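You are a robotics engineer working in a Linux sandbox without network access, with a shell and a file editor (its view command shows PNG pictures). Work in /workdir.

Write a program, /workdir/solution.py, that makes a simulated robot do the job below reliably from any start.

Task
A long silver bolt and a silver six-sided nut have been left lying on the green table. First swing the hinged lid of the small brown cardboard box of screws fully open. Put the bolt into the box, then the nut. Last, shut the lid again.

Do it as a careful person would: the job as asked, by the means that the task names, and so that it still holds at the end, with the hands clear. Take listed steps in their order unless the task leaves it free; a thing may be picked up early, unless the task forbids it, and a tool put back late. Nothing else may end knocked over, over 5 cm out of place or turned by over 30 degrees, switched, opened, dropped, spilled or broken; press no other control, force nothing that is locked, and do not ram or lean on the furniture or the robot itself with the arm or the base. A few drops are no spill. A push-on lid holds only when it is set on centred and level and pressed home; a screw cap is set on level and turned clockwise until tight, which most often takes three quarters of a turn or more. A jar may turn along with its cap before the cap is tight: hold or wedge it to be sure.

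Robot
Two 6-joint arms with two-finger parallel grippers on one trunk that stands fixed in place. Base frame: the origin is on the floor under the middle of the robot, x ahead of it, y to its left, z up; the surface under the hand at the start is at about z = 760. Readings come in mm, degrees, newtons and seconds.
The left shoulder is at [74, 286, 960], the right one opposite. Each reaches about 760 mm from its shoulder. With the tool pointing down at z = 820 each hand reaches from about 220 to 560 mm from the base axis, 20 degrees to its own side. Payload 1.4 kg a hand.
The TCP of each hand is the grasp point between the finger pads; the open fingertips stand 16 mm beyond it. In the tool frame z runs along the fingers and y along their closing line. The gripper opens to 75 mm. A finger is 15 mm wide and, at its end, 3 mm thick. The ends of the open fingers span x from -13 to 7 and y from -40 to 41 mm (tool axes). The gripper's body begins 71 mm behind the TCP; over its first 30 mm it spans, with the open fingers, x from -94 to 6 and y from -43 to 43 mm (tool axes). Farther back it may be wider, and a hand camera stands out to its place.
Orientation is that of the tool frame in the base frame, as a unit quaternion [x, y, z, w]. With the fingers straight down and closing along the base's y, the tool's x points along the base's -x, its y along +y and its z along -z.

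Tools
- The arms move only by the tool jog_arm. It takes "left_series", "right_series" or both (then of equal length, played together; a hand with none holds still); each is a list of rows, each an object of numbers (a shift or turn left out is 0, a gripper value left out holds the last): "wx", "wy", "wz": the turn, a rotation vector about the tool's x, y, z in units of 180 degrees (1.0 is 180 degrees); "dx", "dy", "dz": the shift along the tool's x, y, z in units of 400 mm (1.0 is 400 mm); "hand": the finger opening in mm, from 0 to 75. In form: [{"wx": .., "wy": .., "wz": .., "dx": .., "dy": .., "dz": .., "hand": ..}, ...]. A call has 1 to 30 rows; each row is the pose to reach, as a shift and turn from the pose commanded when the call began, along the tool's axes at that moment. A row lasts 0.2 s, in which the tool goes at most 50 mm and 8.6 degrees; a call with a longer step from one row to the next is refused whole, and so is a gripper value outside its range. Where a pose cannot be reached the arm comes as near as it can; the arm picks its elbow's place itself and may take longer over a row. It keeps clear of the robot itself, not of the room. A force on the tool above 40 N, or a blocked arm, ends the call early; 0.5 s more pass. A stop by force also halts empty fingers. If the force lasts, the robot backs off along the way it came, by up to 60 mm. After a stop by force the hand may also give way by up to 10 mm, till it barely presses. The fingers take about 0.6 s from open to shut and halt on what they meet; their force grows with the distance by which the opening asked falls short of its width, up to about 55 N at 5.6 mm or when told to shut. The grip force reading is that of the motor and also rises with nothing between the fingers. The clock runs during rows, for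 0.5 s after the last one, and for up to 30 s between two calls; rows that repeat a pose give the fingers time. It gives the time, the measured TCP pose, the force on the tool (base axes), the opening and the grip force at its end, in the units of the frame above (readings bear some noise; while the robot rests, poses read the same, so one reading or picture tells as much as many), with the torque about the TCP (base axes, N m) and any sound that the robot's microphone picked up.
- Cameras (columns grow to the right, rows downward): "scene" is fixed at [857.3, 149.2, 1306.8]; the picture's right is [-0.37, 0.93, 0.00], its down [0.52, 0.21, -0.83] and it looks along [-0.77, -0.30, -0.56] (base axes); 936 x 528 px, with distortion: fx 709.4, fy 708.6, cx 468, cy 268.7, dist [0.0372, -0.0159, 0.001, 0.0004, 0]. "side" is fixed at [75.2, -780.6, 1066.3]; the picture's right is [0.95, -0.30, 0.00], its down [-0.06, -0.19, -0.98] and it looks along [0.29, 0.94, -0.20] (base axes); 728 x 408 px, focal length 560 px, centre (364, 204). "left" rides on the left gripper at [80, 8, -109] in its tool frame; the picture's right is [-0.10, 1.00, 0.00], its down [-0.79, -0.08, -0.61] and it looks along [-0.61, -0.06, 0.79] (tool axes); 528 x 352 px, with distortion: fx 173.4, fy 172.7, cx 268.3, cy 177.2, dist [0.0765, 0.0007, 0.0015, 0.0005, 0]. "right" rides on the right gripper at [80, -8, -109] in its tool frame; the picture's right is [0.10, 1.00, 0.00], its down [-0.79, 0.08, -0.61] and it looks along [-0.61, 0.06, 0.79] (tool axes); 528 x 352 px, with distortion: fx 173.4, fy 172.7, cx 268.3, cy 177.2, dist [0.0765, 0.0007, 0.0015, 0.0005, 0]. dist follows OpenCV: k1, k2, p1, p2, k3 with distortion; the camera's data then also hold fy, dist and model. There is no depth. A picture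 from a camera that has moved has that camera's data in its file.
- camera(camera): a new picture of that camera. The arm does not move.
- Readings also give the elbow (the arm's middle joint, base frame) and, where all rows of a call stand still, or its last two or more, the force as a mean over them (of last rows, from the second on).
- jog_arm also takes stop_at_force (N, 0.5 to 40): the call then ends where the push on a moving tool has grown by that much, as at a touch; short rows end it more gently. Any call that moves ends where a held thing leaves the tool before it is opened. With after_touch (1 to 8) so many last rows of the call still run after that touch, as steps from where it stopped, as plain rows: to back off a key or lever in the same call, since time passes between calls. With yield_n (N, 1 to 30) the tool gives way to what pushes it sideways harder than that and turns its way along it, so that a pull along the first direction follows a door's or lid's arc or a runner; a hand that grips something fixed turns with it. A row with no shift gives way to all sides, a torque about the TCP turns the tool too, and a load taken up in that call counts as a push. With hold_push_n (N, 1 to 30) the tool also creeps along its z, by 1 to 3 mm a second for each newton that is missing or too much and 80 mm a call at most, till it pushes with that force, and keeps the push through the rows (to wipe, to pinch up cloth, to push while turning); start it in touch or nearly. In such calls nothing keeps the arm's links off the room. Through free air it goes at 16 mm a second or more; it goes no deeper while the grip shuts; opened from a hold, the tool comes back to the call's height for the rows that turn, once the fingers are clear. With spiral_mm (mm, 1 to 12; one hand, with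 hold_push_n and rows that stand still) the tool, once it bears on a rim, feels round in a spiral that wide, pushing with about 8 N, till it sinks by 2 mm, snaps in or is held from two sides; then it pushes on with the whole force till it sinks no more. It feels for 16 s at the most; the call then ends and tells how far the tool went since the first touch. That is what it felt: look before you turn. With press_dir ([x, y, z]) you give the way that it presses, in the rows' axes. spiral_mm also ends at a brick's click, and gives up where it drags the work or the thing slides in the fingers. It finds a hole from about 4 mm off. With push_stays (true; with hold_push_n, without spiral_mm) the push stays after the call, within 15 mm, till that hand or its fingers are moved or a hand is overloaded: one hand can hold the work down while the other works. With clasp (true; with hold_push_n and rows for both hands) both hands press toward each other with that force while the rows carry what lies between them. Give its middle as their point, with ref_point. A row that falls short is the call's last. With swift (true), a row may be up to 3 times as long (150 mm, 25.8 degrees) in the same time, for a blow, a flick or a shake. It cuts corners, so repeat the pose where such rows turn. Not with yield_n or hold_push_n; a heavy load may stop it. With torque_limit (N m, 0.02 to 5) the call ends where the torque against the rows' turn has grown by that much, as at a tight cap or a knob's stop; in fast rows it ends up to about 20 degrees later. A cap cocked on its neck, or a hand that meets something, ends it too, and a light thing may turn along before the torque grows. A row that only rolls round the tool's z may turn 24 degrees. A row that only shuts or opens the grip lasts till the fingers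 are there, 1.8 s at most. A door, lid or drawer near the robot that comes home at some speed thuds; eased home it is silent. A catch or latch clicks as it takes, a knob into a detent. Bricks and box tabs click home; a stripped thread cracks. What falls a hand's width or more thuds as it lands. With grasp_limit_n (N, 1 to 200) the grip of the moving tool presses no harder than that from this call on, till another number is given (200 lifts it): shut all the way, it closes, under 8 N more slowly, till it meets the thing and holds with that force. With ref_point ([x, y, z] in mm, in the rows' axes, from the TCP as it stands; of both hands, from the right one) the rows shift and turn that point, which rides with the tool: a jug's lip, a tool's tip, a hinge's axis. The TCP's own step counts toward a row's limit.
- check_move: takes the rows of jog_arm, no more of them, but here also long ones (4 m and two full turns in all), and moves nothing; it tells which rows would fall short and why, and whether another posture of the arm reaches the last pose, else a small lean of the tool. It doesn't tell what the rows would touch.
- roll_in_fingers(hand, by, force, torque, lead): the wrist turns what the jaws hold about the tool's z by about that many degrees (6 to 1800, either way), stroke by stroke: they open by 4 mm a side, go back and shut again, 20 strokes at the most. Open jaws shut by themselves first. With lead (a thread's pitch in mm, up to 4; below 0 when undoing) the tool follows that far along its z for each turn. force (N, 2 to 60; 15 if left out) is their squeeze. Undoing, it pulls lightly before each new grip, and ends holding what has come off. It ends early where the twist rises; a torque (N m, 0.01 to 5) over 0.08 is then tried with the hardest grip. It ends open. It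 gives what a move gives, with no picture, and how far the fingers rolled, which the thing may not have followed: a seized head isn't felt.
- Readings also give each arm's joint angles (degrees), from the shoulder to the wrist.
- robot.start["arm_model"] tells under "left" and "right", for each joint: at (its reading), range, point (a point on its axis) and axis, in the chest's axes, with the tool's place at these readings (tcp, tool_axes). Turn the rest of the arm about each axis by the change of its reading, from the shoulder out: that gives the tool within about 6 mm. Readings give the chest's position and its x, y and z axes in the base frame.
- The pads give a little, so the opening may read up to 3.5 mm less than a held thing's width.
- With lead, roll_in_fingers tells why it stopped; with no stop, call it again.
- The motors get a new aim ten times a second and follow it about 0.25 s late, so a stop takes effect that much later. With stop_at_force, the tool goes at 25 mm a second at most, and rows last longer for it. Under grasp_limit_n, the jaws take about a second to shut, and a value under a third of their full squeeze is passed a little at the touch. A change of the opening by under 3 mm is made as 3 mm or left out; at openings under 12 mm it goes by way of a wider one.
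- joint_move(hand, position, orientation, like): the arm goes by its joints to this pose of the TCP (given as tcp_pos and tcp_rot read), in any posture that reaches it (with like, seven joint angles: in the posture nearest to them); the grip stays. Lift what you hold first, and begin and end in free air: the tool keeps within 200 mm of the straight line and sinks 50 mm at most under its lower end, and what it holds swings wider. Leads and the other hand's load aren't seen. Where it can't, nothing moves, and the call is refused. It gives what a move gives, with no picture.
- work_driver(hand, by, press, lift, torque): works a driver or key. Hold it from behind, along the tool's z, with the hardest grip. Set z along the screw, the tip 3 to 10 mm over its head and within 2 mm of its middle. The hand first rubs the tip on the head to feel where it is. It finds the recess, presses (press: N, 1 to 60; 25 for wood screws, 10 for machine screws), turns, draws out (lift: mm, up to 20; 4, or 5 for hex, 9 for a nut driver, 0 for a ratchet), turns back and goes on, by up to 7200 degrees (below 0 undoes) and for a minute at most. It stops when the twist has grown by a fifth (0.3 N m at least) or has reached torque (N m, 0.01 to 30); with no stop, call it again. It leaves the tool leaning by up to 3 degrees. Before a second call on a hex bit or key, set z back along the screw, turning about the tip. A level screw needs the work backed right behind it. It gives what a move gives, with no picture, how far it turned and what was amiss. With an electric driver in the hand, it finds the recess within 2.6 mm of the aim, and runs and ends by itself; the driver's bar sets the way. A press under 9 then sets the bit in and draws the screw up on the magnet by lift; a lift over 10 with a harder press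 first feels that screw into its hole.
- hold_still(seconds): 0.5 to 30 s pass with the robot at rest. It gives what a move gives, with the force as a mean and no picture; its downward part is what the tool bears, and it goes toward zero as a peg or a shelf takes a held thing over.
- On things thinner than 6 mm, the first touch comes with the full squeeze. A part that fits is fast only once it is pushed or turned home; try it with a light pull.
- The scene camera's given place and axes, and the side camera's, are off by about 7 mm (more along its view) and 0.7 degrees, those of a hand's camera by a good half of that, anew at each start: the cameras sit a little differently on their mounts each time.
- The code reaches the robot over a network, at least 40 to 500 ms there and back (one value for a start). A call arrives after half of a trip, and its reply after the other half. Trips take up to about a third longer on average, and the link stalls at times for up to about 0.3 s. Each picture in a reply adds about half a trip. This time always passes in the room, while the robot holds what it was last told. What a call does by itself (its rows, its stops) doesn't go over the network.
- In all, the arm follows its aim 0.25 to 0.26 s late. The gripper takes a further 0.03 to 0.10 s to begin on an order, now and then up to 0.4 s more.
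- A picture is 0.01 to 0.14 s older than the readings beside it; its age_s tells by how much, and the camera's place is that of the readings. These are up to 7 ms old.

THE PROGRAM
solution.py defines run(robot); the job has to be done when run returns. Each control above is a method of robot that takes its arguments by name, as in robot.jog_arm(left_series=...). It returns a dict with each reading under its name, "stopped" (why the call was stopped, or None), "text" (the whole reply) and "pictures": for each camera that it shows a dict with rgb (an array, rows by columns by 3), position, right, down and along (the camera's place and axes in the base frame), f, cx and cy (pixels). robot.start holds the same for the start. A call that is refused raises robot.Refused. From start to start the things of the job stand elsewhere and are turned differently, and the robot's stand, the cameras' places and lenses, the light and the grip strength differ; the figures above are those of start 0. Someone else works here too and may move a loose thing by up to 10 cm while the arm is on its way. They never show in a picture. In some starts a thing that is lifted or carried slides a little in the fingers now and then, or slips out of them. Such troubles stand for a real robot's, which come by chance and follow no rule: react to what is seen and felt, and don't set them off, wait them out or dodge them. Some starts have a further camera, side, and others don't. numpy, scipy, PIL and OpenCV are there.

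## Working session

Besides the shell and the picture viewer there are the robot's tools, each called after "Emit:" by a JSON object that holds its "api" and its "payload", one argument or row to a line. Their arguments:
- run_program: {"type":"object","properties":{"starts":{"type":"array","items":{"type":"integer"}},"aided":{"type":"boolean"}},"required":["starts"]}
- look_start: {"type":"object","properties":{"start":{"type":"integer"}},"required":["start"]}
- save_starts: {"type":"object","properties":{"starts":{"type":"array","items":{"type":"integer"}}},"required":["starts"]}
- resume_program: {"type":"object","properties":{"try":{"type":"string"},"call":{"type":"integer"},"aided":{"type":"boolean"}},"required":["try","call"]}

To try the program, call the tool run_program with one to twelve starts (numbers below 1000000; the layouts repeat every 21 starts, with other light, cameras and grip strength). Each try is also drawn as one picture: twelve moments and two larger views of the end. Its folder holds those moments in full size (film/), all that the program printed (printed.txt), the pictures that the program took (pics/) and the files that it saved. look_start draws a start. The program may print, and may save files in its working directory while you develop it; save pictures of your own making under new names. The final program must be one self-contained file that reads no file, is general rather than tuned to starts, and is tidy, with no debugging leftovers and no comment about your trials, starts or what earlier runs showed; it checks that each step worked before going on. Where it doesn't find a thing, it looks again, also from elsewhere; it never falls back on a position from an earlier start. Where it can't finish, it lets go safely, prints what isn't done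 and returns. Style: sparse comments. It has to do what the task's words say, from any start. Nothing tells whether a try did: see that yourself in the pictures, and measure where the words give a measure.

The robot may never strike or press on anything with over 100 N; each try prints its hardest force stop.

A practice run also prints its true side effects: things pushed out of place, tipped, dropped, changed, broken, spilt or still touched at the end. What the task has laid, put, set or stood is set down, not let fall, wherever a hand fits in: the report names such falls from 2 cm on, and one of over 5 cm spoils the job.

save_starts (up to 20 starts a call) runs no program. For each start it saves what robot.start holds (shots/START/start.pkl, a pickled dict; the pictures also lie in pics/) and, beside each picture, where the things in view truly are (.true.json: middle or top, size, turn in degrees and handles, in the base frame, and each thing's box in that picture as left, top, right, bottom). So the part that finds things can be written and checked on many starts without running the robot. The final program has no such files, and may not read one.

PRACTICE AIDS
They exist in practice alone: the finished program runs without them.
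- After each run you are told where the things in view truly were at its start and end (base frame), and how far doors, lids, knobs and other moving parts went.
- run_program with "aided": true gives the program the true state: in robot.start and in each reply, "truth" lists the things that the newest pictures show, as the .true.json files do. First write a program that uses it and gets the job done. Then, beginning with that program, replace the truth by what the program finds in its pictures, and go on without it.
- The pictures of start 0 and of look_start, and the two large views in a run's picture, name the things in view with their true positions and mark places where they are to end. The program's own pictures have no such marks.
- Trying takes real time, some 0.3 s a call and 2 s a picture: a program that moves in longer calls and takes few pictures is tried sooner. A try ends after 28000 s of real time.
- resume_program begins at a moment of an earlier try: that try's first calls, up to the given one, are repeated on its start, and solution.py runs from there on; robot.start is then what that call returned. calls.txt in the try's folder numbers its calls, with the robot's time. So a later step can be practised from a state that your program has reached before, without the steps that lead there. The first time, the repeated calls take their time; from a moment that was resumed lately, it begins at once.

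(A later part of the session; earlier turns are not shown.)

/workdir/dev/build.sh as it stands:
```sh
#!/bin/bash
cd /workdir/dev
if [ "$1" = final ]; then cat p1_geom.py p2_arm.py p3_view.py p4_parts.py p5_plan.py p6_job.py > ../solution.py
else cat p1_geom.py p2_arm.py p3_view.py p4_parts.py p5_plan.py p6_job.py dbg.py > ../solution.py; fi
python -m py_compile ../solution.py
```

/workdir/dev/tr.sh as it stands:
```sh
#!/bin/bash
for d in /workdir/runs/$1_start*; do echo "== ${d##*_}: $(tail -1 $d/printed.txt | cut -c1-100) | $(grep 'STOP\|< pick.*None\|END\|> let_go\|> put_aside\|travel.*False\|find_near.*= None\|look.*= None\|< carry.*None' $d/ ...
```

Emit:
{"api": "run_program", "payload": {
  "starts": [422,437],
  "aided": true
}}

```text
start 422: the program ran to its end; ended at 168 s after 103 calls; force stops 0; side effects: none; picture: runs/033_start422/film.png
truly, at the start (base frame, mm): screw box lid middle [479.0, 50.0, 811.0], turned to -0.0 degrees (shut 0.0, open 115.0); spare bolt middle [388.0, 259.0, 769.0], turned -40.0 degrees; box of screws top [480.0, 50.0, 761.0], turned -90.0 degrees; spare nut middle [427.0, -144.0, 764.0], turned 170.0 degrees; box of screws middle [480.0, 50.0, 785.0], turned -90.0 degrees; gauge zero key middle [619.0, -150.0, 921.0], slid to -0.0 (shut 0.0, open 2.0); orange gauge lifter middle [638.0, -125.0, 828.0], slid to -0.0 (shut 0.0, open 20.0); small steel-top scale tare button middle [614.0, -30.0, 779.0], slid to -0.0 (shut 0.0, open 2.0); thickness gauge middle [675.0, -150.0, 855.0], turned -90.0 degrees
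truly, at the end (base frame, mm): screw box lid middle [479.0, 50.0, 811.0], turned to -0.0 degrees (shut 0.0, open 115.0); box of screws top [480.0, 50.0, 761.0], turned -90.0 degrees; gauge zero key middle [619.0, -150.0, 921.0], slid to -0.0 (shut 0.0, open 2.0); box of screws middle [480.0, 50.0, 785.0], turned -90.0 degrees; orange gauge lifter middle [638.0, -125.0, 828.0], slid to -0.0 (shut 0.0, open 20.0); lot card middle [635.0, 510.0, 760.0], turned -97.0 degrees; thickness gauge middle [675.0, -150.0, 855.0], turned -90.0 degrees; blue tester clamp middle [714.0, -361.0, 816.0], turned to 61.9 degrees (shut 0.0, open 62.0)
truly, parts that move: screw box lid turns from 0 (shut) to 115 (open) degrees: -0 at the start, -0 to 117.1 on the way, -0 at the end; gauge zero key slides from 0 (shut) to 2 (open) mm: -0 at the start, -0 to -0 on the way, -0 at the end; orange gauge lifter slides from 0 (shut) to 20 (open) mm: -0 at the start, -0 to -0 on the way, -0 at the end; small steel-top scale tare button slides from 0 (shut) to 2 (open) mm: -0 at the start, -0 to -0 on the way, -0 at the end; blue tester clamp turns from 0 (shut) to 62 (open) degrees: 61.9 at the start, 61.9 to 61.9 on the way, 61.9 at the end
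Done: the bolt and the nut are in the box, and its lid is shut.

start 437: the program ran to its end; ended at 170 s after 95 calls; force stops 0; side effects: none; picture: runs/033_start437/film.png
truly, at the start (base frame, mm): screw box lid middle [429.0, -50.0, 811.0], turned to -0.0 degrees (shut 0.0, open 115.0); spare bolt middle [366.0, 47.0, 769.0], turned -3.0 degrees; spare nut middle [390.0, -339.0, 764.0], turned 9.0 degrees; gauge zero key middle [569.0, -250.0, 921.0], slid to -0.0 (shut 0.0, open 2.0); box of screws middle [430.0, -50.0, 785.0], turned -90.0 degrees; orange gauge lifter middle [588.0, -225.0, 828.0], slid to -0.0 (shut 0.0, open 20.0); small steel-top scale tare button middle [564.0, -130.0, 779.0], slid to -0.0 (shut 0.0, open 2.0); thickness gauge middle [625.0, -250.0, 855.0], turned -90.0 degrees
truly, at the end (base frame, mm): screw box lid middle [429.0, -50.0, 811.0], turned to -0.0 degrees (shut 0.0, open 115.0); gauge zero key middle [569.0, -250.0, 921.0], slid to -0.0 (shut 0.0, open 2.0); orange gauge lifter middle [588.0, -225.0, 828.0], slid to -0.0 (shut 0.0, open 20.0); box of screws middle [430.0, -50.0, 785.0], turned -90.0 degrees; lot card middle [585.0, 410.0, 760.0], turned -97.0 degrees; thickness gauge middle [625.0, -250.0, 855.0], turned -90.0 degrees; small steel-top scale tare button middle [564.0, -130.0, 779.0], slid to -0.0 (shut 0.0, open 2.0); insulating tape strip middle [552.0, 515.0, 763.0], turned -90.0 degrees; tape liner plate middle [563.0, 538.0, 761.0], turned -90.0 degrees; insulating tape strip middle [552.0, 561.0, 763.0], turned -90.0 degrees; blue tester clamp middle [664.0, -461.0, 816.0], turned to 61.9 degrees (shut 0.0, open 62.0); tester power switch middle [687.0, -378.0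, 801.0], turned to 22.0 degrees (shut -22.0, open 22.0)
truly, parts that move: screw box lid turns from 0 (shut) to 115 (open) degrees: -0 at the start, -0 to 115.6 on the way, -0 at the end; gauge zero key slides from 0 (shut) to 2 (open) mm: -0 at the start, -0 to -0 on the way, -0 at the end; orange gauge lifter slides from 0 (shut) to 20 (open) mm: -0 at the start, -0 to -0 on the way, -0 at the end; small steel-top scale tare button slides from 0 (shut) to 2 (open) mm: -0 at the start, -0 to -0 on the way, -0 at the end; blue tester clamp turns from 0 (shut) to 62 (open) degrees: 61.9 at the start, 61.9 to 61.9 on the way, 61.9 at the end; tester power switch turns from -22 (shut) to 22 (open) degrees: 22 at the start, 22 to 22 on the way, 22 at the end
Done: the bolt and the nut are in the box, and its lid is shut.
```

```bash
cd /workdir/dev; ./tr.sh 033; ./build.sh final; cp ../solution.py bak/final_v3.py; diff bak/final_v2.py ../solution.py; sed -n '/^class Arm/,$p' p2_arm.py; cat p4_parts.py
```

```text
== start422: Done: the bolt and the nut are in the box, and its lid is shut. | #103 END worst screw 17.0 [('bolt', [480.0, 63.0, 770.0], -91.0, 0), ('nut', [484.0, 17.0, 768.0], 147.0, 19)]| lifts 1 lowers 1
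== start437: Done: the bolt and the nut are in the box, and its lid is shut. | #95 END worst screw 25.0 [('bolt', [430.0, -38.0, 770.0], -92.0, 0), ('nut', [430.0, -84.0, 771.0], 32.0, 2)]| lifts 1 lowers 1
637c637
<     saved = belief.x.copy(), belief.P.copy()
---
>     saved, expected = (belief.x.copy(), belief.P.copy()), belief.lid()
644,646c644,647
<             covered = sum(cover(view, view.box_mask(), 1)[1] / area for view, area in zip(views, areas))
<             if covered > best[0]:
<                 best = covered, (belief.x, belief.P)
---
>             score = sum(cover(view, view.box_mask(), 1)[1] / area for view, area in zip(views, areas))
>             score -= abs(belief.lid() - expected) / 1000  # a lid seen edge-on hardly changes the outline
>             if score > best[0]:
>                 best = score, (belief.x, belief.P)
1280,1281c1281,1284
<                 if not (self.sweep(move, belief.from_box(opening_arc(start, end)))
<                         and self.look(arm.side, "scene", lid_moved=True) and belief.lid() > end - 20):
---
>                 if not self.sweep(move, belief.from_box(opening_arc(start, end))):
>                     return
>                 belief.reset("lid", end, 6.0)
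>                 if not self.look(arm.side, "scene", lid_moved=True) or belief.lid() < end - 20:
class Arm:
    """One arm. Its poses are true poses, as far as the belief knows them; q are joint readings."""

    DRAG = np.array([0.12, 0.72, 0.42, 0.38, 0.3, 0.4])  # how far friction holds each joint back
    PLAY = np.array([0.2, 0.3, 0.35, 0.6, 0.5, 0.7])

    def __init__(self, robot, side, belief):
        self.robot, self.side, self.sign, self.belief = robot, side, SIDES[side], belief
        start = robot.start
        self.chain = Chain(start["arm_model"][side], np.array(start["chest position"]), start["chest axes"])
        picture = start["pictures"][side]
        tool = Rotation.from_quat(start[side + "_tcp_rot"]).as_matrix()
        self.eye = np.array([80.0, 7.5 * self.sign, -109.0])
        self.eye_axes = View.axes_of(picture) @ tool
        belief.add(side + " joints", [1.5, 1.5, 1.5, 2.2, 2.0, 2.2])
        belief.add(side + " play", self.PLAY)
        belief.add(side + " camera", [3.5, 3.5, 3.5, 0.45, 0.45, 0.45])
        self.calibrated = 0.0
        self.read(start)
        self.command, self.heading, self.grip = self.q.copy(), np.zeros(6), self.opening

    def read(self, reply):
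        self.q = np.array(reply[self.side + "_joint angles"])[self.chain.used]
        self.opening = reply[self.side + "_grip_width"]

    def offset(self, x=None):
        return self.belief.get(self.side + " joints", x) + self.belief.get(self.side + " play", x)

    def pose(self, q=None, x=None):
        return self.chain.forward((self.q if q is None else np.asarray(q)) + self.offset(x))

    def point(self, in_tool=TIP):
        p, R = self.pose()
        return p + R @ in_tool

    def mount(self, x=None):
        error = self.belief.get(self.side + " camera", x)
        return self.eye + error[:3], self.eye_axes @ turn(error[3:]).T

    def solve(self, point, R, in_tool=TIP, seed=None):
        """Readings that bring a point of the tool to a place, and their margin to the limits."""
        p = point - R @ in_tool
        if seed is None:
            toward = p - self.chain.point[0]
            azimuth = np.degrees(np.arctan2(toward[..., 1], toward[..., 0]))
            facing = np.degrees(np.arctan2(-R[..., 1, 0], -R[..., 0, 0]))
            seed = np.zeros(p.shape[:-1] + (6,)) + [0, 35, 90, 55, 90, 0]
            seed[..., 0] = azimuth * np.sign(self.chain.axis[0, 2])
            seed[..., 5] = wrap(facing - azimuth) * self.sign
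        q, _ = self.chain.inverse(p, R, seed)
        reached = norm(self.chain.forward(q)[0] - p) < 1
        q = q - self.offset()
        margin = np.minimum(q - self.chain.limits[0], self.chain.limits[1] - q).min(-1)
        return q, np.where(reached, margin, -99.0)

    def line(self, point, R, in_tool=TIP, start=None):
        """Readings along a straight way, or None where it is out of reach."""
        start = self.q if start is None else start
        p0, R0 = self.pose(start)
        p0, twist = p0 + R0 @ in_tool, turn_of(R @ R0.T)
        n = int(max(norm(point - p0) / 15, norm(twist) / 8)) + 1
        share = np.arange(1, n + 1)[:, None] / n
        q, margin = self.solve(p0 + share * (point - p0), turn(share * twist) @ R0, in_tool, start)
        return q if margin.min() > 0 else None

    def follow(self, waypoints, step=25.0, grip=None, **options):
        """Go through the waypoints, leading each joint by its drag. Returns what stopped it, or None."""
        self.grip = self.grip if grip is None else float(grip)
        rows = self.chain.divide(self.q, waypoints, step)
        for first in range(0, len(rows), 27):
            lead, last, commands = self.command - self.q, self.q.copy(), []
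            for q in rows[first:first + 27]:
                moving = abs(q - last) > 0.12
                heading = np.where(moving, np.sign(q - last), self.heading)
                lead = np.where(heading != self.heading, heading * self.DRAG, lead)
                last, self.heading = np.where(moving, q, last), heading
                commands.append(last + lead)
            stopped = self.send(commands, **options)
            if stopped:
                return stopped
        return None

    def send(self, commands, **options):
        commands = self.chain.divide(self.command, commands, 47.0, 8.0)[:30]
        p0, R0 = self.chain.forward(self.command)
        p, R = self.chain.forward(commands)
        values = np.c_[(p - p0) @ R0 / 400, turn_of(R0.T @ R) / 180]
        rows = [dict(zip(("dx", "dy", "dz", "wx", "wy", "wz"), v.tolist()), hand=self.grip) for v in values]
        before = self.q
        reply = self.robot.jog_arm(**{self.side + "_series": rows}, **options)
        self.read(reply)
        self.command = commands[-1]
        stopped = reply["stopped"] or (OUT_OF_REACH if OUT_OF_REACH in reply["text"] else None)
        if stopped or abs(self.command - self.q).max() > 3.5:
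            self.command, self.heading = self.q.copy(), np.zeros(6)
        keep = np.exp(-(norm(self.q - before) + 0.5) / 60)
        self.belief.loosen(self.side + " play", self.PLAY * np.sqrt(1 - keep ** 2), keep)
        return stopped

    def trim(self):
        """After a way through free air the command leads by the drag alone; any more is an error in the reckoning."""
        excess = self.command - self.q - self.heading * self.DRAG
        self.command = self.command - np.where(abs(excess) > 0.8, excess, 0)

        self.grip = float(np.clip(opening, 0, WIDE))
        return self.send([self.command] * 3)

    def go(self, point, R, in_tool=TIP, step=25.0, within=None, **options):
        """Straight move, corrected until the point is within the given distance. Returns what stopped it."""
        for _ in range(4):
            way = self.line(point, R, in_tool)
            stopped = OUT_OF_REACH if way is None else self.follow(way, step, **options)
            if stopped or within is None or norm(self.point(in_tool) - point) < within:
                return stopped
        return None


def find_parts(view, crowded=False):
    """Bolts and nuts on the table. crowded: cut away larger things that they may seem to touch."""
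    r, g, b = np.moveaxis(view.smooth + 1, 2, 0)
    pale = (r + b) / 2 - 0.72 * g
    box, rim = view.box_mask(), square(3)
    if not crowded:
        return silver_patches(view, pale > 6, cv2.dilate(box, rim) > 0)
    found, disc = [], cv2.getStructuringElement(cv2.MORPH_ELLIPSE, (27, 27))
    for level in (6, 15, 30):
        large = cv2.morphologyEx((pale > level).astype(np.uint8), cv2.MORPH_OPEN, disc)
        found += silver_patches(view, pale > level, cv2.dilate(box | large, rim) > 0)
    return found


def silver_patches(view, pale, covered):
    """Silver patches of a part's size, with green table around them where that isn't covered."""
    r, g, b = np.moveaxis(view.smooth + 1, 2, 0)
    grey = (r + b) / 2
    seen = ~covered & (view.hidden < 0.5)
    seen[:3] = seen[-3:] = seen[:, :3] = seen[:, -3:] = False
    _, labels, stats, _ = cv2.connectedComponentsWithStats((pale & seen).astype(np.uint8))
    found = []
    for label, (left, top, w, h, area) in enumerate(stats[1:], 1):
        if not 15 < area < 6000:
            continue
        near = np.s_[max(top - 7, 0):top + h + 7, max(left - 7, 0):left + w + 7]
        gap = distance_transform_edt(labels[near] != label)
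        ring = (gap > 2) & (gap < 6)
        table = ring & seen[near]
        if table.sum() < 0.3 * ring.sum() or (table | ring & covered[near]).sum() < 0.6 * ring.sum():
            continue
        red, green, blue = view.smooth[near][(gap == 0) & (g[near] >= np.percentile(g[near][gap == 0], 60))].mean(0)
        if (view.green[near][table].mean() < 0.75 or green > 0.56 * (red + blue) or not 0.75 < blue / red < 1.25
                or green < 1.5 * np.median(g[near][table])):
            continue
        dim, bright = np.median(grey[near][table]), (red + blue) / 2
        weight = ramp((grey[near] - dim) / (bright - dim), 0.2, 0.7) * ramp(g[near] / grey[near], 1.3, 1.15)
        weight *= (gap < 1.5) & seen[near]
        rows, columns = np.nonzero(weight)
        if len(rows) < 10:
            continue
        pixels = np.c_[columns + near[1].start, rows + near[0].start]
        cut = ((weight > 0.3) & (distance_transform_edt(seen[near]) < 1.5)).sum() if not seen[near].all() else 0
        found += measure_patch(view, pixels, weight[rows, columns], cut < 3)
    return found


def measure_patch(view, pixels, weight, whole):
    found = []
    for part in (BOLT, NUT):
        points, beside, below = (view.ground(pixels + step, part.top)[:, :2] for step in ([0, 0], [1, 0], [0, 1]))
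        (ax, ay), (bx, by) = (beside - points).T, (below - points).T
        areas = abs(ax * by - ay * bx)
        mass = weight * areas
        centre = mass @ points / mass.sum()
        if not (230 < centre[0] < 640 and abs(centre[1]) < 450):
            continue
        spread, axes = np.linalg.eigh(np.cov(points.T, aweights=mass))
        width, length = np.sqrt(12 * np.maximum(spread, 0))
        slack = 1.5 * np.sqrt(areas.mean())
        if part is BOLT and (46 if whole else 25) < length < 76 + 3 * slack and 5 < width < 14 + 3 * slack:
            axis = axes[:, 1]
            along = ((points - centre) @ axis)[weight > 0.3]
            centre += axis * (along.min() + along.max()) / 2
            yaw = np.degrees(np.arctan2(axis[1], axis[0]))
        elif part is NUT and 12 < length < 22 + 3 * slack and 6 < width:
            z = (points - centre) @ [1, 1j]
            yaw = np.angle(mass @ z ** 6, deg=True) / 6
        else:
            continue
        trust = min(1.0, 2.0 / slack) * (1.0 if whole else 0.3)
        found.append(Sighting(part, np.append(centre, TABLE), yaw, whole, trust))
    return found


def likeliest(sightings):
    """The best sighting of the place that most pictures agree on, with the weight of them all."""
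    def support(s):
        return sum(t.weight for t in sightings if norm(t.centre - s.centre) < 30)

    best = max(sightings, key=lambda s: s.weight + support(s))
    return best._replace(weight=support(best))


def twist_between(before, after):
    return wrap(after.yaw - before.yaw, 180 if before.part is BOLT else 60)


def find_near(view, before):
    """The sighting that best matches an earlier one, if the part hasn't gone far."""
    def gap(s):
        return norm(s.centre - before.centre)

    near = [s for s in find_parts(view) if s.part is before.part and gap(s) < (140 if s.whole else 40)]
    if not near:
        near = [s for s in find_parts(view, crowded=True)
                if s.part is before.part and gap(s) < 18 and (s.part is NUT or abs(twist_between(before, s)) < 20)]
    best = min(near, default=None, key=lambda s: gap(s) + 30 * (not s.whole))
    if best and best.part is BOLT and not best.whole:
        # A partly hidden bolt shows its line, but not how far along that it lies.
        axis = rot("z", best.yaw)[:, 0]
        return best._replace(centre=best.centre + axis * np.clip((before.centre - best.centre) @ axis, -16, 16))
    return best


def is_gone(view, sighting):
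    """Whether the picture shows bare table where the part lay."""
    u = view.pixels(sighting.centre + np.mgrid[-10:11:2, -10:11:2, 4:5].reshape(3, -1).T, view.pose())
    shown = view.visible(u)
    return shown.mean() > 0.5 and sample(view.green, u)[shown].mean() > 0.95


def find_in_box(view):
    """Where along the box the parts in it lie. The screws are too thin to fill their shapes."""
    x, y = np.mgrid[-46:47, -66:67].astype(np.float32)
    u = view.pixels(np.stack([x, y, np.full_like(x, 13)], -1), view.pose_to_box())
    floor = (abs(x) < BOX[0] - 1) & (abs(y) < BOX[1] - 1) & view.visible(u)
    if floor.sum() < 4000:
        return {}
    red, _, blue = np.moveaxis(cv2.GaussianBlur(sample(view.rgb, u), (0, 0), 0.8) + 4, 2, 0)
    card, metal = np.percentile((blue / red)[floor], [30, 97])
    silver = (ramp((blue / red - card) / (metal - card + 0.001), 0.3, 0.6) * floor).astype(np.float32)

    def match(solid, empty):
        return cv2.filter2D(silver, -1, solid / solid.sum() - 0.3 * empty / empty.sum())

    found, z = {}, np.mgrid[-30:31, -30:31].T @ [1j, 1]
    headings = np.exp(1j * np.radians(np.arange(0, 180, 5)))
    frames = [(abs((z / heading).real), abs((z / heading).imag)) for heading in headings]
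    score = np.array([match((s < 24) & (t < 3.5), (s < 20) & (abs(t - 8) < 1.5)) for s, t in frames])
    if score.max() > 0.74:
        k, i, j = np.unravel_index(score.argmax(), score.shape)
        found[BOLT] = float(y[i, j])
        offset = (x - x[i, j] + 1j * (y - y[i, j])) / headings[k]
        silver[(abs(offset.real) < 33) & (abs(offset.imag) < 7)] = 0
    score = match(abs(abs(z) - 6) < 1.3, abs(z) < 2.5)
    if score.max() > 0.82:
        found[NUT] = float(y.flat[score.argmax()])
    return found
```

```bash
cd /workdir/dev; cat p5_plan.py; cat /tmp/inbox.py /tmp/w21.py
```

```text
def fill_with_balls(low, high, spacing):
    axes = [np.linspace(a + 0.4 * spacing, b - 0.4 * spacing, max(2, round((b - a) / spacing)))
            for a, b in zip(low, high)]
    return [[*centre, 0.55 * spacing] for centre in product(*axes)]


def hand_balls(opening, sign):
    """The hand as balls (tool x, y, z, radius): its fingers, and the rest."""
    heights, fronts, thicks = np.array(FINGER_SLICES, float)[::-1].T
    fingers = []
    for z in np.arange(15.0, -64, -5):
        front, thick = np.interp(z, heights, fronts), np.interp(z, heights, thicks)
        for x, side in product(np.linspace(front + 1, 6, int((7 - front) / 6) + 2), (1, -1)):
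            fingers += [[x, side * (opening / 2 + y), z, 1.5] for y in (1.0, thick - 1)]
    rest = [[x, 7.5 * sign, -109, 8] for x in range(0, 70, 10)] + [[80, 7.5 * sign, -116, 22]]
    for block, spacing in zip(HAND_BLOCKS, (12, 16, 22)):
        rest += fill_with_balls(*block, spacing)
    return np.array(fingers), np.array(rest, float)


def part_balls(part, centre, axis):
    half = max(part.length / 2 - 9, 0)
    return np.array([[*(centre + s * axis), 10] for s in np.linspace(-half, half, int(half / 4) + 1)])


def lying(sighting):
    return part_balls(sighting.part, sighting.centre + UP * 7, rot("z", sighting.yaw)[:, 0])


class Room:
    """What the arms must keep clear of.

    Clutter is all that was never seen in front of the green table; broad pale tops (trays, scales) count as low.
    """

    CELL = 8.0
    CORNER = np.array([240.0, -560.0, TABLE + 4])

    def __init__(self, belief):
        self.belief = belief
        self.cells = self.CORNER + self.CELL * np.moveaxis(np.indices((62, 140, 28)), 0, -1)
        self.views, self.clutter = [], None
        self.parts = {}
        self.failed = {BOLT: [], NUT: []}  # how the hand was turned in grasps that came to nothing
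        self.blocked = {side: [] for side in SIDES}  # postures at which an arm got no farther

    def remember(self, view):
        self.views.append(view)
        del self.views[8:-8]
        self.clutter = None

    def low_tops(self):
        """Where the cameras, with one vote each, see a broad pale surface."""
        votes = {view.name: np.zeros((2, *self.cells.shape[:2])) for view in self.views}
        for view in self.views:
            u = view.pixels(self.cells[:, :, 1], view.pose())
            table = np.average(view.smooth[..., 1], weights=view.green + 1e-6)
            pale = ramp(sample(view.smooth[..., ::2].mean(-1), u) / table, 1.3, 2.3)
            shown = view.visible(u) & (sample(np.maximum(view.brown, view.box_mask()), u) < 0.5)
            votes[view.name] += [(pale - 0.55) * shown, shown]
        paleness = sum(total / np.maximum(count, 1) for total, count in votes.values())
        return binary_dilation(binary_opening(binary_closing(paleness > 0), np.ones((5, 13))), square(7))

    def solid_cells(self):
        free = np.zeros(self.cells.shape[:3], bool)
        for view in self.views:
            green = cv2.morphologyEx(view.green * (view.smooth[..., 1] > 20), cv2.MORPH_OPEN, square(3))
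            u = view.pixels(self.cells[~free], view.pose())
            free[~free] = view.visible(u) & (sample(green, u) > 0.8)
        origin, R = self.belief.box()
        table = free[:, :, 0] | (abs(((self.cells[:, :, 0] - origin) @ R)[..., :2]) < BOX[:2] + 25).all(-1)
        taken = binary_opening(np.pad(~table & (table.cumsum(0) > 0), 4, "edge"), square(5))[4:-4, 4:-4]
        solid = np.pad(taken[..., None] & ~free, ((0, 0), (0, 0), (0, 12)))
        solid[self.low_tops(), 3:] = False
        solid[-1, :, 0] = True
        return binary_dilation(solid, square(3)[..., None])

    def to_clutter(self, points):
        if self.clutter is None:
            self.clutter = (distance_transform_edt(~self.solid_cells()) - 0.5) * self.CELL
        index = np.moveaxis((points - self.CORNER) / self.CELL, -1, 0)
        return map_coordinates(self.clutter, index, order=1, mode="nearest")

    def to_box(self, points, radius, lid):
        origin, R = self.belief.box()
        local, quads = (points - origin) @ R, box_quads(lid)
        gaps = np.maximum(quads.min((0, 1)) - local, local - quads.max((0, 1))).max(-1)
        near = gaps < radius + 30
        gaps[near] = np.inf
        for quad in quads:
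            edges, offset = quad[[1, 3]] - quad[0], local[near] - quad[0]
            foot = np.clip(offset @ edges.T / (edges ** 2).sum(1), 0, 1) @ edges
            gaps[near] = np.minimum(gaps[near], norm(offset - foot))
        return gaps - radius - CARD

    def hidden_shares(self, eyes, sighting, lid):
        """How much of a part the box hides from each viewpoint."""
        (origin, R), quads = self.belief.box(), box_quads(lid)
        points = (lying(sighting)[:, None, :3] + [[9, 0, 0], [-9, 0, 0], [0, 9, 0], [0, -9, 0]]).reshape(-1, 3)
        return np.array([(first_hit(quads, (eye - origin) @ R, (points - origin) @ R) < 1).mean() for eye in eyes])

    def risk(self, arm, q, opening, lid=None, load=None, skip=None, margin=10.0):
        """A cost for each posture: 0 with room to spare, 1 or more where it would touch something."""
        p, R, axes, joints = arm.chain.joints(q + arm.offset())
        fingers, rest = hand_balls(opening, arm.sign)
        balls = np.concatenate([rest, fingers] if load is None else [rest, fingers, load])
        links = [joints[4] + 25 * axes[4], joints[3], 0.7 * joints[3] + 0.3 * joints[2]]
        points = np.concatenate([np.stack(links, -2), p[..., None, :] + balls[:, :3] @ R.swapaxes(-1, -2)], -2)
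        radius = np.concatenate([[42, 48, 40], balls[:, 3]])
        to_base = np.maximum(points[..., 0] - 170, points[..., 2] - 855)
        to_shoulders = norm((points - arm.chain.point[1])[..., ::2]) - 58
        to_other_arm = points[..., 1] * arm.sign + 225
        gaps = [(self.to_clutter(points) - radius, 18.0), (to_base - radius, 20.0), (to_shoulders - radius, 25.0),
                (to_other_arm - radius, 25.0), ((points[..., 2] - TABLE - radius)[..., :len(rest)], 25.0)]
        gaps += [(norm(q - posture)[..., None], 20.0) for posture in self.blocked[arm.side]]
        if lid is not None:
            gaps.append((self.to_box(points, radius, lid), margin))
        for part, sighting in self.parts.items():
            if part is not skip:
                gaps += [(norm(points - ball[:3]) - radius - ball[3], 6.0) for ball in lying(sighting)]
        return np.max([np.maximum(1 - gap.min(-1) / wanted, 0) ** 2 for gap, wanted in gaps], 0)


Move = namedtuple("Move", "cost arm R in_tool way pitch")


def cheapest(room, options, opening, **conditions):
    """The best move; its own cost is added to those of nearing joint limits and obstacles."""
    ranked = []
    for arm in {option.arm.side: option.arm for option in options}.values():
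        mine = [option for option in options if option.arm is arm]
        ways = np.array([option.way for option in mine])
        turns = np.repeat([[option.R] for option in mine], ways.shape[1], 1)
        tools = np.array([option.R @ option.in_tool for option in mine])[:, None]
        q, margin = arm.solve(ways - tools, turns, np.zeros(3))
        margin, spare = margin.min(1), q[..., 2].min(1) - LEAST_BEND
        strain = np.maximum(12 - margin, 0) ** 2 / 40 + np.maximum(20 - spare, 0) ** 2 / 60
        ranked += [(o.cost + s, o, w) for o, s, w, good in zip(mine, strain, q, (margin > 4) & (spare > 0)) if good]
    best = None
    for cost, option, q in sorted(ranked, key=lambda r: r[0]):
        if best and cost >= best.cost:
            break
        risk = room.risk(option.arm, q, opening, **conditions).max()
        if risk < 1 and (best is None or cost + 10 * risk < best.cost):
            best = option._replace(cost=cost + 10 * risk)
    return best


def pad_point(pitch):
    """The point of the fingertips that goes to the middle of a low part."""
    return TIP + [abs(pitch) / 10 * np.sign(pitch), 0, 0]


def tip_drop(R, in_tool, opening):
    """How far the lowest corner of the fingertips lies under a point of the tool."""
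    corners = np.array([[x, y, TIP[2]] for x in (-4, 7) for y in (-opening / 2, opening / 2)])
    return float(((in_tool - corners) @ R[2]).max())


def grip_shift(part, pitch):
    """Along the bolt, the fingers stay clear of the head at whichever end it is."""
    return 0.3 * pitch - 6 if part is BOLT else 0.0


def grasp_spot(sighting, R, pitch):
    """Where the pad point is when the fingertips, around the part, stand on the table."""
    forward = np.cross(UP, R[:, 1])
    forward *= -np.sign(forward @ R[:, 0]) / norm(forward)
    part = sighting.part
    return sighting.centre + grip_shift(part, pitch) * forward + UP * tip_drop(R, pad_point(pitch), part.width)


def way_up(R):
    """Upward, leaning sideways with the fingers."""
    up = UP - (UP @ R[:, 1]) * R[:, 1]
    return up / up[2]


def load_balls(part, pitch):
    R = aim(0, pitch)
    centre = pad_point(pitch) + np.array([-grip_shift(part, pitch), 0, 7 - tip_drop(R, pad_point(pitch), 0)]) @ R
    return part_balls(part, centre, R[0])


def plan_drop(room, arm, part, pitch, lid, other):
    """How to set a part, gripped with this pitch, on the screws. other: the other part's place along the box."""
    options = []
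    places = (12, 0, -12) if part is BOLT else (34, 20, 0, -20, -34)
    for yaw, change, roll, across, along in product((-90, 90), (0, 10, -10), (0, 8, -8, 16, -16), (0, -5, 5), places):
        overlap = max((BOLT.length + NUT.length) / 2 + 4 - abs(along - other), 0)
        R = room.belief.box()[1] @ aim(yaw, pitch + change, roll)
        spot = grasp_spot(Sighting(part, room.belief.from_box([across, along, 0]), 0, True, 1), R, pitch)
        way = [spot + UP * z for z in (BOX[2] + 25, 45, 20 if part is NUT and overlap > 8 else 9)]
        cost = abs(change) / 10 + abs(roll) / 10 + abs(across) / 20 + min(overlap / 4, 4) + (yaw * arm.sign > 0)
        options.append(Move(cost, arm, R, pad_point(pitch), way, pitch))
    return cheapest(room, options, part.width + 8, lid=lid, load=load_balls(part, pitch), skip=part, margin=7.0)


def plan_grasp(room, arms, sighting, lid, then):
    """How to take a part from the table. then(arm, pitch) gives the move that follows, or None."""
    part, options = sighting.part, []
    for arm, pitch in product(arms, (0, 15, 30)):
        if norm(sighting.centre - arm.chain.point[0]) > 720:
            continue
        after = then(arm, pitch)
        if after is None:
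            continue
        spins = (0, 180) if part is BOLT else range(0, 360, 15)
        rolls = range(-24, 25, 4) if part is BOLT else (0, 6, -6, 11, -11, 16, -16)
        for spin, roll in product(spins, rolls):
            R = aim(sighting.yaw + spin, pitch, roll)
            way = [grasp_spot(sighting, R, pitch) + way_up(R) * z for z in (60, 30, 0)]
            hidden = room.hidden_shares(way + R @ (arm.eye - pad_point(pitch)), sighting, lid)
            cost = after.cost + pitch / 12 + norm(turn_of(after.R @ R.T)) / 120 + 2 * hidden.sum()
            cost += (roll / 10) ** 2 if part is BOLT else (abs(roll) / 10 + pitch / 20) ** 2 + abs(wrap(spin, 60)) / 15
            cost += sum(3 * ramp(norm(turn_of(tried @ R.T)), 40, 10) for tried in room.failed[part])
            if hidden[0] < 0.2:
                options.append(Move(cost, arm, R, pad_point(pitch), way, pitch))
    return cheapest(room, options, part.opening, lid=lid, skip=part) if options else None


def plan_shift(room, arm, part, pitch):
    """How to lay a part on a free spot beside the box."""
    options = []
    for across, along, yaw in product((-70, -40, -100, -10), (150, 180, 120, 210), (60, 30, 90, 0)):
        centre = room.belief.from_box([across, along * arm.sign, 0])
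        if centre[0] > 320:
            R = aim(-yaw * arm.sign, pitch)
            spot = grasp_spot(Sighting(part, centre, 0, True, 1), R, pitch)
            cost = abs(across + 60) / 40 + abs(along - 150) / 40 + abs(yaw - 60) / 40
            options.append(Move(cost, arm, R, pad_point(pitch), [spot + UP * 60, spot], pitch))
    load = load_balls(part, pitch)
    return cheapest(room, options, part.opening + 20, lid=LID_OPEN, load=load, skip=part, margin=30.0)


def finger_tip(R, toward):
    """The inner tip edge of that open finger which lies farther in the given direction."""
    return TIP + [0, np.sign(R[:, 1] @ toward) * WIDE / 2, 0]


def opening_arc(start, end):
    angles = np.linspace(start, end, int(abs(end - start) / 10) + 2)
    return [on_lid(np.interp(angle, [15, 50], [73, 66]), angle) for angle in angles]


def plan_opening(room, arms, lid):
    """The hand leans forward and lifts the lid's tab with its lower finger."""
    options = []
    if lid < 23:
        way = [[-64, 0, 38], [-52, 0, 36], [-37, 0, 38]] + opening_arc(0, LID_OPEN)[::4]
    else:
        arc = opening_arc(lid - 15, LID_OPEN)
        way = [arc[0] + [-30, 0, 20], arc[0] + [-15, 0, 10], arc[0], arc[-1]]
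    for arm, yaw, lean, swing in product(arms, (-90, 90), (55, 45, 65), (0, 15, -15, 30, -30)):
        R = room.belief.box()[1] @ rot("z", swing) @ rot("y", -lean) @ aim(yaw)
        cost = abs(lean - 55) / 8 + abs(swing) / 8 - arm.sign * room.belief.get("box")[1] / 100
        options.append(Move(cost, arm, R, finger_tip(R, -UP), room.belief.from_box(way), 0))
    return cheapest(room, options, WIDE)


def plan_shutting(room, arms, lid):
    """The far finger reaches behind the lid and draws it down."""
    options, box = [], room.belief.box()[1]
    behind = rot("y", lid) @ (18 * UP)
    for arm, yaw, pitch, lean, along in product(arms, (-90, 90), (0, 15, 30, 45), (0, 10, 18), (0, 25)):
        way = [on_lid(105, lid) + behind, on_lid(62, lid) + behind] + [on_lid(62, a) for a in np.linspace(lid, 0, 9)]
        R = box @ rot("y", -lean) @ aim(yaw, pitch)
        tip = finger_tip(R, box[:, 0]) + [5.5 * (pitch > 0), 0, 0]
        way = room.belief.from_box(np.array(way) + [0, -np.sign(yaw) * along, 0])
        options.append(Move(pitch / 20 + lean / 8 + along / 12, arm, R, tip, way, pitch))
    return cheapest(room, options, WIDE)


def plan_travel(room, arm, goal, opening, **conditions):
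    """Waypoints to a posture: straight if that is safe, else by a higher way, nearer to the robot."""
    (p0, R0), (p1, R1) = arm.pose(), arm.pose(goal)
    middle = (arm.q + goal) / 2
    pm, Rm = arm.pose(middle)
    ends = room.risk(arm, np.array([arm.q, goal]), opening, **conditions).max()
    ways = [[goal]]
    for lift, pull in product((0, 30, 70, 120, 170), (0, 80, 160)):
        height = max(min(p0[2], p1[2]), TABLE + BOX[2] + 40) + lift
        stops = [(p0, R0, arm.q), (pm - [pull, 0, 0], Rm, middle), (p1, R1, goal)]
        solved = [arm.solve(np.array([*p[:2], max(p[2], height)]), R, np.zeros(3), seed) for p, R, seed in stops]
        ways.append([q for q, margin in solved if margin > 2 and q[2] > LEAST_BEND + 6] + [goal])
    best = None
    for way in ways:
        risk = room.risk(arm, arm.chain.divide(arm.q, way, 12.0), opening, **conditions)
        cost = max(risk.max(), ends) + risk.mean() / 2
        if risk.max() <= ends + 0.02 and ends < 0.5:
            return way
        if best is None or cost < best[0]:
            best = cost, way
    return best[1]


def plan_peering(room, arms, lid):
    """A place over the box from which the hand camera sees its whole floor."""
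    options = []
    for arm, yaw, (pitch, beyond), lean in product(arms, (-90, 90), ((0, 10), (15, 20), (25, 10)), (0, 10)):
        R = room.belief.box()[1] @ rot("y", -lean) @ aim(yaw, pitch)
        spot = room.belief.from_box([1.5 * lean, np.sign(yaw) * beyond, 85 + pitch])
        options.append(Move(pitch / 10 + lean / 10 + norm(arm.point() - spot) / 100, arm, R, TIP, [spot], pitch))
    return cheapest(room, options, NUT.opening, lid=lid)
import sys,glob,json,os,numpy as np,cv2
# the last hand picture taken from straight over the open box, for each try
tiles=[]
for d in sys.argv[1:]:
    best=None
    js=sorted(glob.glob(d+'/pics/*_left.json')+glob.glob(d+'/pics/*_right.json'))
    cands=[]
    for j in js:
        m=json.load(open(j)); cands.append((j,m))
    # peer pictures: a hand picture not followed at once by a scene picture, camera high over the table
    names=sorted(os.path.basename(p) for p in glob.glob(d+'/pics/*.png'))
    nums={int(n.split('_')[0]):n for n in names}
    for j,m in cands:
        k=int(os.path.basename(j).split('_')[0])
        if k+1 not in nums and k-1 not in nums and m['position'][2]>930: best=j
    im=cv2.imread(best.replace('.json','.png'))
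    im=cv2.resize(im[0:240,140:400],None,fx=1.25,fy=1.25,interpolation=cv2.INTER_CUBIC)
    cv2.putText(im,d[-3:]+' '+os.path.basename(best)[:-5],(3,16),0,0.55,(0,255,255),2)
    tiles.append(im)
while len(tiles)%4: tiles.append(tiles[0]*0)
cv2.imwrite('/tmp/a.png',np.vstack([np.hstack(tiles[i:i+4]) for i in range(0,len(tiles),4)]))
import sys,glob,json,os,numpy as np,cv2
sys.dont_write_bytecode=True
ns={}; exec(open('/workdir/solution.py').read(),ns); globals().update(ns)
for d in sorted(glob.glob('/workdir/runs/029_start*')+glob.glob('/workdir/runs/030_start*')):
    B=Belief(); B.add('box',[30,30,10]); B.add('lid',[2]); known=False; last={}; ev=[]; lowprev=False
    for j in sorted(glob.glob(d+'/pics/*.json')):
        k,name=os.path.basename(j)[:-5].split('_'); m=json.load(open(j))
        if name=='scene':
            m['rgb']=cv2.imread(j[:-5]+'.png')[:,:,::-1]; v=View('scene',m,B)
            if not known: known=find_box([v],range(-30,31,15),[0])
            for s in find_parts(v):
                if s.whole and (s.part not in last or norm(s.centre-last[s.part])>12):
                    ev.append('%s@%d(%d,%d)'%(s.part.name[0],int(k),*s.centre[:2])); last[s.part]=s.centre
        elif name in SIDES:
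            # height of the fingertips, from the camera's pose
            A=np.array([m['right'],m['down'],m['along']]); sg=SIDES[name]
            E=np.array([[-0.10*sg,1,0],[-0.79,-0.08*sg,-0.61],[-0.61,-0.06*sg,0.79]])
            tip=np.array(m['position'])+A.T@E@(TIP-[80,8*sg,-109]); low=tip[2]<778
            if low and not lowprev: ev.append('GRASP@%d(%d,%d)'%(int(k),*tip[:2]))
            lowprev=low
    print(d[-3:],' '.join(ev))
```

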